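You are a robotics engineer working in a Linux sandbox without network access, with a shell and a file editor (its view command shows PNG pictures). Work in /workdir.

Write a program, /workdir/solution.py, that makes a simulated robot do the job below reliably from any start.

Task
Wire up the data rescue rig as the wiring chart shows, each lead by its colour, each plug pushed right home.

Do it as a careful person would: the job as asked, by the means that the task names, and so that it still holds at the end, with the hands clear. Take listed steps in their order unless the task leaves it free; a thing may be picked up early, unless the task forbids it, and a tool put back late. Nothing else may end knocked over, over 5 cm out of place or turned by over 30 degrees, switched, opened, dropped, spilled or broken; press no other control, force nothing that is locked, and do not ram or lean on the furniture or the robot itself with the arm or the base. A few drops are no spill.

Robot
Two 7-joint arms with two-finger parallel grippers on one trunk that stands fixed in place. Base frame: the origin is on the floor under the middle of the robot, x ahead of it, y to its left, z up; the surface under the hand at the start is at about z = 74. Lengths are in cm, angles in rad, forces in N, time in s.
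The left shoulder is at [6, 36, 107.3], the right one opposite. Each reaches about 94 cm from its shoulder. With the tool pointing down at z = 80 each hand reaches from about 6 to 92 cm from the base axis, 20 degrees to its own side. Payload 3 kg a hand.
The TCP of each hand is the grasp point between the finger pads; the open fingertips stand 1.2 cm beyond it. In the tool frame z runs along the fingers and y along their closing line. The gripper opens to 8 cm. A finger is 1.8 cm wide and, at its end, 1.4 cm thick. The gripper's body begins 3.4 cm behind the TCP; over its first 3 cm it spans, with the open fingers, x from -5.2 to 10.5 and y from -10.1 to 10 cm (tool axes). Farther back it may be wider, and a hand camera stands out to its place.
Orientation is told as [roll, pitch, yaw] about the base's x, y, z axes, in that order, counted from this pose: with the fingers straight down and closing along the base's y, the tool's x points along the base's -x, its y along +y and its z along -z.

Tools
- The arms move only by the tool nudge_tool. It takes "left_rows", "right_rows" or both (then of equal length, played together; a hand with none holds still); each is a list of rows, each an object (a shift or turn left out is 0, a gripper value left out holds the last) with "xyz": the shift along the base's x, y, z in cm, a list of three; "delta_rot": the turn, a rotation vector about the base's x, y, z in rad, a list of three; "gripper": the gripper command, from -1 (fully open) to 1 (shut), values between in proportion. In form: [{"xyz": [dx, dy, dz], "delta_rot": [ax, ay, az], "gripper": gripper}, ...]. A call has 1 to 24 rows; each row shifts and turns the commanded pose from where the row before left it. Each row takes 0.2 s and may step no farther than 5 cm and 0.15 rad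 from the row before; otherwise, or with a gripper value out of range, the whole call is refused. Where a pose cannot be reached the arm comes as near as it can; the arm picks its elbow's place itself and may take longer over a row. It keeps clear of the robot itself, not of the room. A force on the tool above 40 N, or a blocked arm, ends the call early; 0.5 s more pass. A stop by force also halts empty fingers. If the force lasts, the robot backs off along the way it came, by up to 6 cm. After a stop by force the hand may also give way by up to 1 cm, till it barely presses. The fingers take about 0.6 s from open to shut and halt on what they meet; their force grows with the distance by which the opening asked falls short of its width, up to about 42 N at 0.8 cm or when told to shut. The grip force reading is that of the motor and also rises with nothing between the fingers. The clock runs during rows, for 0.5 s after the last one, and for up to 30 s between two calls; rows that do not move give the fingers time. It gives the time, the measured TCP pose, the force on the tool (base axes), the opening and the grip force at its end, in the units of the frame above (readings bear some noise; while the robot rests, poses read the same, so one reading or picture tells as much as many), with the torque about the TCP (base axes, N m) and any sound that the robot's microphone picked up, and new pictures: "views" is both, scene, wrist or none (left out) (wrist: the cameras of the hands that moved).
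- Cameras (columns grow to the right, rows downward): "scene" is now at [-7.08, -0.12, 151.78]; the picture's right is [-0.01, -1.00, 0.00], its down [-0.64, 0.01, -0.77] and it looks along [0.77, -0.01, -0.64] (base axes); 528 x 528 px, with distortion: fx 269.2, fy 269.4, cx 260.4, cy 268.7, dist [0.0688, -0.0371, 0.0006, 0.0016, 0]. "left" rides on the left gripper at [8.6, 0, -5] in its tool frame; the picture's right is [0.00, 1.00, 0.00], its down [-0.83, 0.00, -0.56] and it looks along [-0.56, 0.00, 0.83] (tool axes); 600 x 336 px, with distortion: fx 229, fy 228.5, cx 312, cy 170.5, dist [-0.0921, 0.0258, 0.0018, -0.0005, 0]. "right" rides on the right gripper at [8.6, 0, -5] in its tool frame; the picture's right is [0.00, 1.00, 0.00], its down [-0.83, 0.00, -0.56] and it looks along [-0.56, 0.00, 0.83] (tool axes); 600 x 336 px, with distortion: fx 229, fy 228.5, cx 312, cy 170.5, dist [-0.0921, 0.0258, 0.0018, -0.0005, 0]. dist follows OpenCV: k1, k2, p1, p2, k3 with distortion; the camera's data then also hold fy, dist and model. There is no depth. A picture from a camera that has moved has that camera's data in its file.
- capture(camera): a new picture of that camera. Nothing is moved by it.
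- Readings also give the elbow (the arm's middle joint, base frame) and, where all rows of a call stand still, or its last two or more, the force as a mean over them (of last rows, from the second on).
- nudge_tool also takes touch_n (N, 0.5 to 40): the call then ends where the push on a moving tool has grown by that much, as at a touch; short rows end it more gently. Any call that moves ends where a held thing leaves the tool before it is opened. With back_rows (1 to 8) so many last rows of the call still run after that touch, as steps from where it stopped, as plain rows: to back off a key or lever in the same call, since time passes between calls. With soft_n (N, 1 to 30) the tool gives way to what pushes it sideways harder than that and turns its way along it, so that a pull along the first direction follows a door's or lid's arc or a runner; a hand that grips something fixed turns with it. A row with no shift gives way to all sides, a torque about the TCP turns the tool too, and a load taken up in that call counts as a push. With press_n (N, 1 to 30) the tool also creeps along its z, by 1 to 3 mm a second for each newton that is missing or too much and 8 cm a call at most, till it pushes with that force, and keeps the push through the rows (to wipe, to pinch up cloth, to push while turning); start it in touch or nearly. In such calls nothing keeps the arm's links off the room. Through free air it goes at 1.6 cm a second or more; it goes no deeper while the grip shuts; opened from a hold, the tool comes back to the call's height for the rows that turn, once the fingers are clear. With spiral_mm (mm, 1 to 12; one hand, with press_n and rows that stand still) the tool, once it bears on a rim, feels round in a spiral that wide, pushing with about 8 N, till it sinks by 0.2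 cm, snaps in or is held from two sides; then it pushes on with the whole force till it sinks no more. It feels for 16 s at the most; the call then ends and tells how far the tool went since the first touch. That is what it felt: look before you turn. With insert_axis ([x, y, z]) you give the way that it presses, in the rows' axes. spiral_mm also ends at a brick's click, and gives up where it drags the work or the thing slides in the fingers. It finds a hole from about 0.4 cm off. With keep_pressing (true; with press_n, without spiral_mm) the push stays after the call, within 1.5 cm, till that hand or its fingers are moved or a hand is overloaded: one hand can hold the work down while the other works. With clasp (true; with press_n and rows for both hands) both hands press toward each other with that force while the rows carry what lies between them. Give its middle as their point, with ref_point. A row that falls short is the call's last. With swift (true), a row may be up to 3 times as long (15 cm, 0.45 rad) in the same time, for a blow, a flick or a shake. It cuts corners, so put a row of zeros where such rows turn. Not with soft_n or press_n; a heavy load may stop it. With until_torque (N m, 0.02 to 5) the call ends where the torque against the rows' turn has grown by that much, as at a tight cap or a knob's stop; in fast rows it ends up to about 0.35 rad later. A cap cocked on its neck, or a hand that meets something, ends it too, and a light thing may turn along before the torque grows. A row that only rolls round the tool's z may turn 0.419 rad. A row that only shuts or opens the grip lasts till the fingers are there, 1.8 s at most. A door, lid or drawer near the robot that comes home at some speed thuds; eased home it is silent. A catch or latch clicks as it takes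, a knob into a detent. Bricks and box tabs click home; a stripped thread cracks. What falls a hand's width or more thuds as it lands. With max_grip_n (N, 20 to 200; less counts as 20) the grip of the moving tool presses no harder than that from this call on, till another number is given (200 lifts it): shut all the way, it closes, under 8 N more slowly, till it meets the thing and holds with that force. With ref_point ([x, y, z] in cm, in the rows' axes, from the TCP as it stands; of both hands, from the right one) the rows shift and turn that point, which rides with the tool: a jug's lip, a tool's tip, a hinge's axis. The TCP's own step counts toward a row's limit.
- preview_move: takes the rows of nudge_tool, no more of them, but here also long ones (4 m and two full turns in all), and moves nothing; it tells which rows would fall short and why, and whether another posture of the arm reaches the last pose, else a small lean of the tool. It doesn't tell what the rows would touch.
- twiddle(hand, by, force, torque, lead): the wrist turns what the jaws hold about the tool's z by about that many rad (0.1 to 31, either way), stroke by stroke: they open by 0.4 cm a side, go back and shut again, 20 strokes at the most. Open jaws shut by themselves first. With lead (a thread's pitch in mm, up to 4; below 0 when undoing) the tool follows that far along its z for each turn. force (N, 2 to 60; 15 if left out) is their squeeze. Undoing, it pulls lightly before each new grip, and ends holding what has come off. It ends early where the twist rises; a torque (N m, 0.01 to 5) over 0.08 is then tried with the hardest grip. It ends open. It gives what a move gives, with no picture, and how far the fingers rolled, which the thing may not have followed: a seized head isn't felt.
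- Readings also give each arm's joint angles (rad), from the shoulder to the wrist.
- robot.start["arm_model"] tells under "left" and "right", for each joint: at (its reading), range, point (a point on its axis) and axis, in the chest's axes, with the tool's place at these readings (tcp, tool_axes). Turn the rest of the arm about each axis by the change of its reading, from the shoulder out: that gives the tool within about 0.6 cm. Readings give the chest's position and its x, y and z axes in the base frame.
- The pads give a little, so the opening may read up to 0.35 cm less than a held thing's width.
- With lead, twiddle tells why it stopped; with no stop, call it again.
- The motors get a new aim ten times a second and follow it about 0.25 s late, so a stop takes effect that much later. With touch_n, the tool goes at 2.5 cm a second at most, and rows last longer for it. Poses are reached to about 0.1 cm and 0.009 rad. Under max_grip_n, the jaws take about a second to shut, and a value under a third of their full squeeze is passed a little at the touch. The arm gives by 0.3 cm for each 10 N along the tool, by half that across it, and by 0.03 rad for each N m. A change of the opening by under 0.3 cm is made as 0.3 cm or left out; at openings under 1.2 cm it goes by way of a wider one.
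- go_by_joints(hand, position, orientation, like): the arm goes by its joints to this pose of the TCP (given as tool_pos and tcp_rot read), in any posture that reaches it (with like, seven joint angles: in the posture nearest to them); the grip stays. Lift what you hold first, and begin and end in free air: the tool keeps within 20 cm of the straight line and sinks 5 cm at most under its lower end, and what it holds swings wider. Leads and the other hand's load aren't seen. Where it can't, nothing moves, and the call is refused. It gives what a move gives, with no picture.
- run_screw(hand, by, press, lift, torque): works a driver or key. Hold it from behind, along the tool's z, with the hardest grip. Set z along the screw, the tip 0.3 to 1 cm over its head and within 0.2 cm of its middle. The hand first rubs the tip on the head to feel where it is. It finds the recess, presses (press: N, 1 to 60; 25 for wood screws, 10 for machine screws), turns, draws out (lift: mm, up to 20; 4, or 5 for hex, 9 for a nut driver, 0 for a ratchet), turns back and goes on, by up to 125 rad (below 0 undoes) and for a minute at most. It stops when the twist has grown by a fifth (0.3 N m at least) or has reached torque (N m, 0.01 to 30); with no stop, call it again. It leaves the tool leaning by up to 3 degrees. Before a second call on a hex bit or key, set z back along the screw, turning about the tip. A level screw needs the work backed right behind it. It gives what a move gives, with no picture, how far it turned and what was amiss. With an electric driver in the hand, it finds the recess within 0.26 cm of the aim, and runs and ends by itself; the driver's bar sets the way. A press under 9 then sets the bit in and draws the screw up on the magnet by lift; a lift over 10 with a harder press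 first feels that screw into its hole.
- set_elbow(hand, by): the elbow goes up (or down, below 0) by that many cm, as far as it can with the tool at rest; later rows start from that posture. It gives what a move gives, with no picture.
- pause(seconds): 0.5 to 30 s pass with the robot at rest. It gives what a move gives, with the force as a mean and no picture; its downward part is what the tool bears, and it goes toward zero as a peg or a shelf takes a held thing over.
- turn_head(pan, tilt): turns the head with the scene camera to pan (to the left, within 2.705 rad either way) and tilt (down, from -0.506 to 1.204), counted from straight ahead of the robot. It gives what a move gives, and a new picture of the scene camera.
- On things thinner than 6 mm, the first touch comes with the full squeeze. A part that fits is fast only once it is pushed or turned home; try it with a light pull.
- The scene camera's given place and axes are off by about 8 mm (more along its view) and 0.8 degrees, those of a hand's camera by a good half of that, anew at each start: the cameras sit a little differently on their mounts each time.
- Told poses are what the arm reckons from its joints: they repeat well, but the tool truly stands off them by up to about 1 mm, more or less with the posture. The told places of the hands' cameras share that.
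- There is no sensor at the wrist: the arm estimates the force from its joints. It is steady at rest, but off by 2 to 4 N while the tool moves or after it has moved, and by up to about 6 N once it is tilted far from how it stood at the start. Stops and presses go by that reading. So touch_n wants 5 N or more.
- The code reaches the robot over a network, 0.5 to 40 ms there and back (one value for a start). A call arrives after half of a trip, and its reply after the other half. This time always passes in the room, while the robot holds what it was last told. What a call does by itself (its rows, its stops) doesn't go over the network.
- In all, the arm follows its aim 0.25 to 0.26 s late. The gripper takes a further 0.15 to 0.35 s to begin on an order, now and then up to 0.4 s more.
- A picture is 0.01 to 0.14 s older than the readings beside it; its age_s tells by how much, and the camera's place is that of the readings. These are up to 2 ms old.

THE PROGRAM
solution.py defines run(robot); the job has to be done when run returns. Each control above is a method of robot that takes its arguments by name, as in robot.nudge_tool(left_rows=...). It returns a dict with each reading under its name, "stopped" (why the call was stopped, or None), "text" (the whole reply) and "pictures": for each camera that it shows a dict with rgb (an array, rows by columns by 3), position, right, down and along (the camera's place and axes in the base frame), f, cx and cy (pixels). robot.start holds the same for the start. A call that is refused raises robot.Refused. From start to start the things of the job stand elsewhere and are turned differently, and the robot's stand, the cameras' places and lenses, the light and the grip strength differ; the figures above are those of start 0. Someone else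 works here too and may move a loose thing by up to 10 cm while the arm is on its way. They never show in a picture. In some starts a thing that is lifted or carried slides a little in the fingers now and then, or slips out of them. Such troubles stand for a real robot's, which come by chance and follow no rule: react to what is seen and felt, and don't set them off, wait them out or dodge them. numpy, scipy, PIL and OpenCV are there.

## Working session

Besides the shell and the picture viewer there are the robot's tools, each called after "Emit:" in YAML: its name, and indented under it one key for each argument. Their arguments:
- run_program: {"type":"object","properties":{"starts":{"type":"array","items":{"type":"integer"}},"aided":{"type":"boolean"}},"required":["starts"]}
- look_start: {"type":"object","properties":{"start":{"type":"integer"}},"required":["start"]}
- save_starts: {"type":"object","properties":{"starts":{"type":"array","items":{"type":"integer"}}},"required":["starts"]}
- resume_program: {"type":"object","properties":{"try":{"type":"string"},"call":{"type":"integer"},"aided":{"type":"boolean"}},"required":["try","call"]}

Start 0 reads:
time: 0.0
left_tool_pos: [55.58, 25.85, 100.71]
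left_tcp_rot: [0.0, 0.002, 0.0]
left_wrist_force: [0.0, 0.0, 0.0]
left_torque: [0.0, 0.0, 0.0]
left_grip_width: 8.0
left_grasp_force: 0.0
left_joint angles: [0.075, -0.044, 0.127, 2.297, 0.007, 0.89, 0.197]
left_elbow: [12.71, 34.49, 139.2]
right_tool_pos: [49.48, -20.08, 103.73]
right_tcp_rot: [0.0, 0.002, 0.002]
right_wrist_force: [0.0, 0.0, 0.0]
right_torque: [0.0, 0.0, 0.0]
right_grip_width: 8.0
right_grasp_force: 0.1
right_joint angles: [0.236, -0.213, 0.112, 2.4, 0.03, 0.955, 0.326]
right_elbow: [7.1, -34.79, 139.9]
chest position: [-0.02, -0.0, 107.3]
chest axes: [[1.0, 0.0004, 0.0], [-0.0004, 1.0, 0.0], [0.0, 0.0, 1.0]]
head pan, tilt: [-0.012, 0.696]
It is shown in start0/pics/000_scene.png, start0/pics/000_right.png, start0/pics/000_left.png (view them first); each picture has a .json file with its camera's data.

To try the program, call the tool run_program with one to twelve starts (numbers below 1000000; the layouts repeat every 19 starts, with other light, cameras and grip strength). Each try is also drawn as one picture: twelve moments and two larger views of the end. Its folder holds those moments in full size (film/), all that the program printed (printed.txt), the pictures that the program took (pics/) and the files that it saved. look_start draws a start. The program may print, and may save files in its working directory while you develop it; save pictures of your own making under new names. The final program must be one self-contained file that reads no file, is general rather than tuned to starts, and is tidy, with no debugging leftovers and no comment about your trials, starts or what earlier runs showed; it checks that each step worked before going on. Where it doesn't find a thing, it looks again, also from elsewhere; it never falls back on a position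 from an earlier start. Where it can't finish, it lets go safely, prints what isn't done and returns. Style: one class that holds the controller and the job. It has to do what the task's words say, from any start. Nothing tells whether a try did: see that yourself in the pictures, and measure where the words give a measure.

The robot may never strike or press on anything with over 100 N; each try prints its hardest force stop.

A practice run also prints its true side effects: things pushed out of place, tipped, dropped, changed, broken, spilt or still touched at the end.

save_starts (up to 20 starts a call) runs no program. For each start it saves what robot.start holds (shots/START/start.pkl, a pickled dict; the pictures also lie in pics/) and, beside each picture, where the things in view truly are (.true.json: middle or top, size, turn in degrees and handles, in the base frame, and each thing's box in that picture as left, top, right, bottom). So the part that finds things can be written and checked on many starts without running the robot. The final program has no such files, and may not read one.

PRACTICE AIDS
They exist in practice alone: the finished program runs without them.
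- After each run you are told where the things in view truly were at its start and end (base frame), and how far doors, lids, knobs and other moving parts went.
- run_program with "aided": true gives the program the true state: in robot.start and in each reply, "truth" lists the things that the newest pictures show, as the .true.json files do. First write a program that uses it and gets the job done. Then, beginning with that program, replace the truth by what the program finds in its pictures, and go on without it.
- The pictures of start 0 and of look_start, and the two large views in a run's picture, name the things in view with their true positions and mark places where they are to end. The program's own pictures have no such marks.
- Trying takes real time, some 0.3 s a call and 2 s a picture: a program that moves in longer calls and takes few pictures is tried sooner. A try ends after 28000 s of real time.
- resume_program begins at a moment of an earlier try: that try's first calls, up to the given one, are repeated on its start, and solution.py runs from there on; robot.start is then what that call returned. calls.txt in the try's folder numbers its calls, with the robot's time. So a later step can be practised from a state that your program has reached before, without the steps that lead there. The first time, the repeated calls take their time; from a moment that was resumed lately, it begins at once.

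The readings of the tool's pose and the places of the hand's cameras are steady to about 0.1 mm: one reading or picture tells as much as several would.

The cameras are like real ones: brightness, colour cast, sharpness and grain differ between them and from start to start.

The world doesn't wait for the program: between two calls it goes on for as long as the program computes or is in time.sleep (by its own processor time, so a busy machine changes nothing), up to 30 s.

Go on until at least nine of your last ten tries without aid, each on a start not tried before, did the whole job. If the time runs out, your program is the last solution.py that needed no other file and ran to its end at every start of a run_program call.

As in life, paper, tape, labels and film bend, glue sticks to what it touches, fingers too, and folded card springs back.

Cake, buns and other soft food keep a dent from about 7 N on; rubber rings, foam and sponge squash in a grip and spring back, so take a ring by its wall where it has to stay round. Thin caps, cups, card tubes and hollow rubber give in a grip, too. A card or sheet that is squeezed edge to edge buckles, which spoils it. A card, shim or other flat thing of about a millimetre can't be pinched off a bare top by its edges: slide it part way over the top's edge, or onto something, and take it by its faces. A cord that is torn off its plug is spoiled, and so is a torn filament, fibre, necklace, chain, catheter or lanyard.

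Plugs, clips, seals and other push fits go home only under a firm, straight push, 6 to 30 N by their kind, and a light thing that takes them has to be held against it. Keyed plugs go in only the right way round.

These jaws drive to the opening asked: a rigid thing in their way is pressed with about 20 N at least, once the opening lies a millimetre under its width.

```bash
cd /workdir; ls -laR . | head -50; cat start0/pics/*.json; nproc; free -g; python3 -c "import cv2, scipy, numpy; print(cv2.__version__, scipy.__version__, numpy.__version__)"
```

```text
.:
total 16
drwxr-xr-x  4 agent agent 4096 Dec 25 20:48 .
drwxr-xr-x 22 root  root  4096 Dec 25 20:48 ..
drwxr-xr-x  2 agent agent 4096 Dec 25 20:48 pics
drwxr-xr-x  3 agent agent 4096 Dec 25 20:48 start0

./pics:
total 8
drwxr-xr-x 2 agent agent 4096 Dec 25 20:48 .
drwxr-xr-x 4 agent agent 4096 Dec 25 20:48 ..

./start0:
total 12
drwxr-xr-x 3 agent agent 4096 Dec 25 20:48 .
drwxr-xr-x 4 agent agent 4096 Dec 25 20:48 ..
drwxr-xr-x 2 agent agent 4096 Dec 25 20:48 pics

./start0/pics:
total 880
drwxr-xr-x 2 agent agent   4096 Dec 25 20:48 .
drwxr-xr-x 3 agent agent   4096 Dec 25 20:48 ..
-rw-r--r-- 1 agent agent    271 Jan  1  1970 000_left.json
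-rw-r--r-- 1 agent agent 261944 Jan  1  1970 000_left.png
-rw-r--r-- 1 agent agent    272 Jan  1  1970 000_right.json
-rw-r--r-- 1 agent agent 286876 Jan  1  1970 000_right.png
-rw-r--r-- 1 agent agent    274 Jan  1  1970 000_scene.json
-rw-r--r-- 1 agent agent 327428 Jan  1  1970 000_scene.png
{"position": [47.1, 25.81, 105.82], "right": [-0.0005, 1.0, 0.0009], "down": [0.8286, -0.0002, 0.5598], "along": [0.5598, 0.001, -0.8286], "f": 229.0, "cx": 312.0, "cy": 170.5, "fy": 228.5, "dist": [-0.0921, 0.0258, 0.0018, -0.0005, 0], "model": "radial", "age_s": 0.073}{"position": [40.87, -20.08, 108.75], "right": [-0.0016, 1.0, 0.0005], "down": [0.8282, 0.001, 0.5605], "along": [0.5605, 0.0013, -0.8282], "f": 229.0, "cx": 312.0, "cy": 170.5, "fy": 228.5, "dist": [-0.0921, 0.0258, 0.0018, -0.0005, 0], "model": "radial", "age_s": 0.091}{"position": [-7.08, -0.12, 151.78], "right": [-0.0124, -0.9999, 0.0], "down": [-0.6409, 0.008, -0.7676], "along": [0.7675, -0.0095, -0.6409], "f": 269.2, "cx": 260.4, "cy": 268.7, "fy": 269.4, "dist": [0.0688, -0.0371, 0.0006, 0.0016, 0], "model": "radial", "age_s": 0.085}2
               total        used        free      shared  buff/cache   available
Mem:               3           0           3           0           0           3
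Swap:              0           0           0
4.12.0 1.16.1 2.3.5
```

View /workdir/start0/pics/000_scene.png

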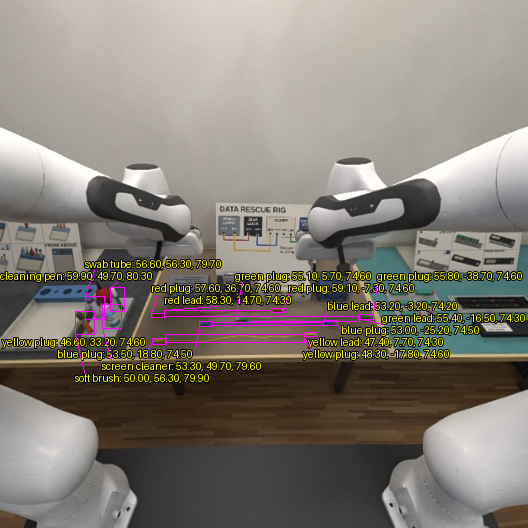

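View /workdir/start0/pics/000_right.png

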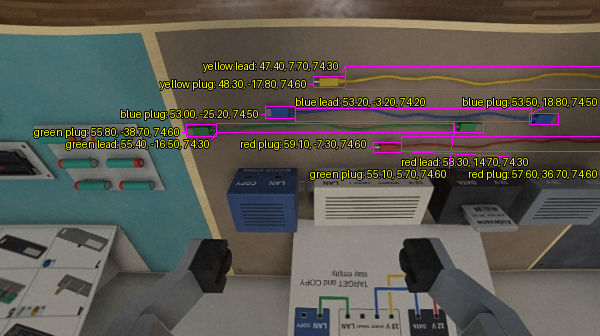

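View /workdir/start0/pics/000_left.png

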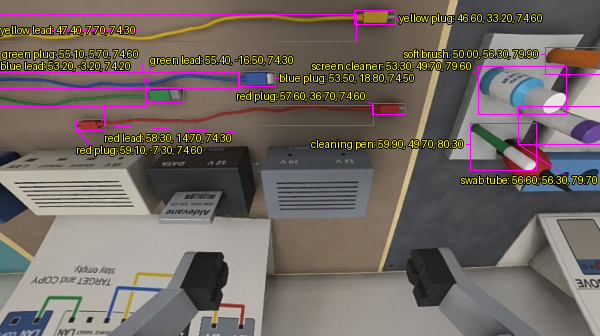

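Emit:
save_starts:
  starts: [0,1,2,3,4,5,6,7,8,9,10,11,12,13,14,15,16,17,18]

```text
shots/0: start.pkl, pics/000_scene.true.json, pics/000_right.true.json, pics/000_left.true.json
shots/1: start.pkl, pics/000_scene.true.json, pics/000_right.true.json, pics/000_left.true.json
shots/2: start.pkl, pics/000_scene.true.json, pics/000_right.true.json, pics/000_left.true.json
shots/3: start.pkl, pics/000_scene.true.json, pics/000_right.true.json, pics/000_left.true.json
shots/4: start.pkl, pics/000_scene.true.json, pics/000_right.true.json, pics/000_left.true.json
shots/5: start.pkl, pics/000_scene.true.json, pics/000_right.true.json, pics/000_left.true.json
shots/6: start.pkl, pics/000_scene.true.json, pics/000_right.true.json, pics/000_left.true.json
shots/7: start.pkl, pics/000_scene.true.json, pics/000_right.true.json, pics/000_left.true.json
shots/8: start.pkl, pics/000_scene.true.json, pics/000_right.true.json, pics/000_left.true.json
shots/9: start.pkl, pics/000_scene.true.json, pics/000_right.true.json, pics/000_left.true.json
shots/10: start.pkl, pics/000_scene.true.json, pics/000_right.true.json, pics/000_left.true.json
shots/11: start.pkl, pics/000_scene.true.json, pics/000_right.true.json, pics/000_left.true.json
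shots/12: start.pkl, pics/000_scene.true.json, pics/000_right.true.json, pics/000_left.true.json
shots/13: start.pkl, pics/000_scene.true.json, pics/000_right.true.json, pics/000_left.true.json
shots/14: start.pkl, pics/000_scene.true.json, pics/000_right.true.json, pics/000_left.true.json
shots/15: start.pkl, pics/000_scene.true.json, pics/000_right.true.json, pics/000_left.true.json
shots/16: start.pkl, pics/000_scene.true.json, pics/000_right.true.json, pics/000_left.true.json
shots/17: start.pkl, pics/000_scene.true.json, pics/000_right.true.json, pics/000_left.true.json
shots/18: start.pkl, pics/000_scene.true.json, pics/000_right.true.json, pics/000_left.true.json
```

```bash
cd /workdir; ls -la shots/0 shots/0/pics; cat shots/0/pics/000_scene.true.json; echo; python3 -c "
import pickle
d=pickle.load(open('shots/0/start.pkl','rb'))
for k,v in d.items():
    if k=='pictures':
        for c,p in v.items(): print(c,{a:(b if a!='rgb' else b.shape) for a,b in p.items()})
    else: print(k,':',v)
"
```

```text
shots/0:
total 2016
drwxr-xr-x  3 agent agent    4096 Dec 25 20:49 .
drwxr-xr-x 21 agent agent    4096 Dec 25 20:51 ..
drwxr-xr-x  2 agent agent    4096 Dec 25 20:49 pics
-rw-r--r--  1 agent agent 2050975 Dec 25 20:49 start.pkl

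shots/0/pics:
total 876
drwxr-xr-x 2 agent agent   4096 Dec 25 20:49 .
drwxr-xr-x 3 agent agent   4096 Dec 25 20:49 ..
-rw-r--r-- 1 agent agent    271 Jan  1  1970 000_left.json
-rw-r--r-- 1 agent agent 252769 Jan  1  1970 000_left.png
-rw-r--r-- 1 agent agent   2633 Jan  1  1970 000_left.true.json
-rw-r--r-- 1 agent agent    272 Jan  1  1970 000_right.json
-rw-r--r-- 1 agent agent 288442 Jan  1  1970 000_right.png
-rw-r--r-- 1 agent agent   2587 Jan  1  1970 000_right.true.json
-rw-r--r-- 1 agent agent    274 Jan  1  1970 000_scene.json
-rw-r--r-- 1 agent agent 318396 Jan  1  1970 000_scene.png
-rw-r--r-- 1 agent agent   2733 Jan  1  1970 000_scene.true.json
{"time_s": 0.0, "things": [{"name": "red lead", "centre": [58.3, 14.7, 74.3], "corners": [[57.6, 34.5, 74.6], [59.0, -5.2, 74.6], [59.0, -5.2, 74.6], [57.6, 34.5, 74.6]], "top_z": 74.6, "box": [164, 310, 271, 316]}, {"name": "red plug", "centre": [57.6, 36.7, 74.6], "size": [1.2, 1.2, 4.6], "yaw": 2.0, "tilt": 90, "foot_top_z": [74.0, 75.2], "box": [151, 313, 164, 317]}, {"name": "red plug", "centre": [59.1, -7.3, 74.6], "size": [1.2, 1.2, 4.6], "yaw": -178.0, "tilt": 90, "foot_top_z": [74.0, 75.2], "box": [271, 308, 284, 312]}, {"name": "yellow lead", "centre": [47.4, 7.7, 74.3], "corners": [[46.6, 31.1, 74.6], [48.2, -15.7, 74.6], [48.2, -15.7, 74.6], [46.6, 31.1, 74.6]], "top_z": 74.6, "box": [165, 334, 304, 342]}, {"name": "yellow plug", "centre": [46.6, 33.2, 74.6], "size": [1.2, 1.2, 4.6], "yaw": 2.0, "tilt": 90, "foot_top_z": [74.0, 75.2], "box": [152, 338, 166, 344]}, {"name": "yellow plug", "centre": [48.3, -17.8, 74.6], "size": [1.2, 1.2, 4.6], "yaw": -178.0, "tilt": 90, "foot_top_z": [74.0, 75.2], "box": [303, 332, 317, 336]}, {"name": "blue lead", "centre": [53.2, -3.2, 74.2], "corners": [[53.5, 16.7, 74.5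], [53.0, -23.1, 74.5], [53.0, -23.1, 74.5], [53.5, 16.7, 74.5]], "top_z": 74.5, "box": [212, 322, 323, 325]}, {"name": "blue plug", "centre": [53.5, 18.8, 74.5], "size": [1.7, 1.0, 4.6], "yaw": -1.0, "tilt": 90, "foot_top_z": [74.0, 75.0], "box": [199, 321, 212, 326]}, {"name": "blue plug", "centre": [53.0, -25.2, 74.5], "size": [1.7, 1.0, 4.6], "yaw": 179.0, "tilt": 90, "foot_top_z": [74.0, 75.0], "box": [323, 320, 337, 325]}, {"name": "green lead", "centre": [55.4, -16.5, 74.3], "corners": [[55.1, 3.4, 74.6], [55.8, -36.4, 74.6], [55.8, -36.4, 74.6], [55.1, 3.4, 74.6]], "top_z": 74.6, "box": [249, 316, 359, 321]}, {"name": "green plug", "centre": [55.1, 5.7, 74.6], "size": [1.5, 1.3, 5.0], "yaw": 1.0, "tilt": 90, "foot_top_z": [74.0, 75.3], "box": [235, 316, 249, 322]}, {"name": "green plug", "centre": [55.8, -38.7, 74.6], "size": [1.5, 1.3, 5.0], "yaw": -179.0, "tilt": 90, "foot_top_z": [74.0, 75.3], "box": [358, 314, 373, 319]}, {"name": "cleaning pen", "centre": [59.9, 49.7, 80.3], "size": [1.3, 1.3, 11.8], "yaw": -90.0, "tilt": 0, "foot_top_z": [74.4, 86.2], "box": [110, 287, 124, 311]}, {"name": "screen cleaner", "centre": [53.3, 49.7, 79.6], "size": [3.4, 3.4, 10.4], "yaw": -90.0, "tilt": 0, "foot_top_z": [74.4, 84.8], "box": [102, 304, 121, 328]}, {"name": "swab tube", "centre": [56.6, 56.3, 79.7], "size": [2.3, 2.3, 10.6], "yaw": -90.0, "tilt": 0, "foot_top_z": [74.4, 85.0], "box": [85, 296, 104, 319]}, {"name": "soft brush", "centre": [50.0, 56.3, 79.9], "size": [2.1, 2.1, 11.0], "yaw": -90.0, "tilt": 0, "foot_top_z": [74.4, 85.4], "box": [75, 311, 94, 334]}]}
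stopped : None
text : time: 0.0
left_tool_pos: [55.58, 25.85, 100.71]
left_tcp_rot: [0.0, 0.002, 0.0]
left_wrist_force: [0.0, 0.0, 0.0]
left_torque: [0.0, 0.0, 0.0]
left_grip_width: 8.0
left_grasp_force: 0.0
left_joint angles: [0.075, -0.044, 0.127, 2.297, 0.007, 0.89, 0.197]
left_elbow: [12.71, 34.49, 139.2]
right_tool_pos: [49.48, -20.08, 103.73]
right_tcp_rot: [0.0, 0.002, 0.002]
right_wrist_force: [0.0, 0.0, 0.0]
right_torque: [0.0, 0.0, 0.0]
right_grip_width: 8.0
right_grasp_force: 0.1
right_joint angles: [0.236, -0.213, 0.112, 2.4, 0.03, 0.955, 0.326]
right_elbow: [7.1, -34.79, 139.9]
chest position: [-0.02, -0.0, 107.3]
chest axes: [[1.0, 0.0004, 0.0], [-0.0004, 1.0, 0.0], [0.0, 0.0, 1.0]]
head pan, tilt: [-0.012, 0.696]
time : 0.0
left_tool_pos : [55.58, 25.85, 100.71]
left_tcp_rot : [0.0, 0.002, 0.0]
left_wrist_force : [0.0, 0.0, 0.0]
left_torque : [0.0, 0.0, 0.0]
left_grip_width : 8.0
left_grasp_force : 0.0
left_joint angles : [0.075, -0.044, 0.127, 2.297, 0.007, 0.89, 0.197]
left_elbow : [12.71, 34.49, 139.2]
right_tool_pos : [49.48, -20.08, 103.73]
right_tcp_rot : [0.0, 0.002, 0.002]
right_wrist_force : [0.0, 0.0, 0.0]
right_torque : [0.0, 0.0, 0.0]
right_grip_width : 8.0
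right_grasp_force : 0.1
right_joint angles : [0.236, -0.213, 0.112, 2.4, 0.03, 0.955, 0.326]
right_elbow : [7.1, -34.79, 139.9]
chest position : [-0.02, -0.0, 107.3]
chest axes : [[1.0, 0.0004, 0.0], [-0.0004, 1.0, 0.0], [0.0, 0.0, 1.0]]
head pan, tilt : [-0.012, 0.696]
scene {'position': array([-7.0800e+00, -1.2000e-01,  1.5178e+02]), 'right': array([-0.0124, -0.9999,  0.    ]), 'down': array([-0.6409,  0.008 , -0.7676]), 'along': array([ 0.7675, -0.0095, -0.6409]), 'f': 269.2, 'cx': 260.4, 'cy': 268.7, 'fy': 269.4, 'dist': array([ 0.0688, -0.0371,  0.0006,  0.0016,  0.    ]), 'model': 'radial', 'age_s': 0.085, 'rgb': (528, 528, 3)}
right {'position': array([ 40.87, -20.08, 108.75]), 'right': array([-1.6e-03,  1.0e+00,  5.0e-04]), 'down': array([0.8282, 0.001 , 0.5605]), 'along': array([ 0.5605,  0.0013, -0.8282]), 'f': 229.0, 'cx': 312.0, 'cy': 170.5, 'fy': 228.5, 'dist': array([-0.0921,  0.0258,  0.0018, -0.0005,  0.    ]), 'model': 'radial', 'age_s': 0.091, 'rgb': (336, 600, 3)}
left {'position': array([ 47.1 ,  25.81, 105.82]), 'right': array([-5.e-04,  1.e+00,  9.e-04]), 'down': array([ 8.286e-01, -2.000e-04,  5.598e-01]), 'along': array([ 0.5598,  0.001 , -0.8286]), 'f': 229.0, 'cx': 312.0, 'cy': 170.5, 'fy': 228.5, 'dist': array([-0.0921,  0.0258,  0.0018, -0.0005,  0.    ]), 'model': 'radial', 'age_s': 0.073, 'rgb': (336, 600, 3)}
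arm_model : {'left': {'at': [0.07505, -0.04416, 0.12671, 2.2965, 0.00681, 0.89082, 0.19775], 'range': [[-2.86234, 2.86234], [-1.72788, 1.72788], [-2.86234, 2.86234], [0.10472, 3.03687], [-2.86234, 2.86234], [-0.57596, 3.12414], [-3.64774, 2.07694]], 'point': [[6.0, 36.0, 0.0], [6.0, 36.0, 0.0], [4.61, 36.1, 31.57], [12.68, 34.45, 31.93], [47.01, 27.54, 14.14], [47.01, 27.54, 14.14], [55.62, 25.82, 3.42]], 'axis': [[0.0, 0.0, -1.0], [0.075, 0.9972, 0.0], [0.0441, -0.0033, -0.999], [0.2002, 0.9797, 0.0056], [-0.7614, 0.152, 0.6302], [0.196, 0.9806, 0.0003], [0.0017, -0.0007, 1.0]], 'slides': [False, False, False, False, False, False, False], 'tcp': [55.6, 25.83, -6.58], 'tool_axes': [[-1.0, -0.0004, 0.0017], [-0.0004, 1.0, 0.0007], [-0.0017, 0.0007, -1.0]]}, 'right': {'at': [0.23597, -0.21345, 0.11188, 2.39965, 0.0295, 0.95522, 0.32673], 'range': [[-2.86234, 2.86234], [-1.72788, 1.72788], [-2.86234, 2.86234], [0.10472, 3.03687], [-2.86234, 2.86234], [-0.57596, 3.12414], [-3.64774, 2.07694]], 'point': [[6.0, -36.0, 0.0], [6.0, -36.0, 0.0], [-0.51, -37.56, 30.88], [7.07, -34.8, 32.62], [41.16, -22.92, 17.15], [41.16, -22.92, 17.15], [49.48, -20.08, 6.44]], 'axis': [[0.0, 0.0, 1.0], [-0.2338, 0.9723, 0.0], [-0.2059, -0.0495, 0.9773], [-0.3384, 0.9407, -0.0236], [0.7723, 0.2633, -0.5782], [-0.3224, 0.9466, 0.0005], [-0.001, 0.0002, -1.0]], 'slides': [False, False, False, False, False, False, False], 'tcp': [49.47, -20.08, -3.56], 'tool_axes': [[-1.0, -0.0015, 0.001], [-0.0015, 1.0, 0.0002], [-0.001, 0.0002, -1.0]]}}
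```

```bash
cd /workdir; mkdir -p v; cat > montage.py <<'EOF'
import cv2, numpy as np, sys
def montage(files, out, cols=2, scale=1.0, crop=None, labels=None):
    ims=[]
    for i,f in enumerate(files):
        im=cv2.imread(f) if isinstance(f,str) else f
        if crop: im=im[crop[1]:crop[3],crop[0]:crop[2]]
        im=cv2.resize(im,None,fx=scale,fy=scale,interpolation=cv2.INTER_CUBIC)
        lab=labels[i] if labels else (f[-28:] if isinstance(f,str) else str(i))
        cv2.putText(im,str(lab),(3,14),cv2.FONT_HERSHEY_SIMPLEX,0.45,(0,255,255),1)
        ims.append(im)
    h=max(i.shape[0] for i in ims); w=max(i.shape[1] for i in ims)
    rows=(len(ims)+cols-1)//cols
    M=np.zeros((rows*h,cols*w,3),np.uint8)
    for k,im in enumerate(ims):
        M[k//cols*h:k//cols*h+im.shape[0],k%cols*w:k%cols*w+im.shape[1]]=im
    cv2.imwrite(out,M)
EOF
python3 -c "
from montage import *
montage([f'shots/{i}/pics/000_scene.png' for i in range(10)],'v/a.png',2,2.0,(70,185,460,375))
montage([f'shots/{i}/pics/000_scene.png' for i in range(10,19)],'v/b.png',2,2.0,(70,185,460,375))
"
```

```text
(no output)
```

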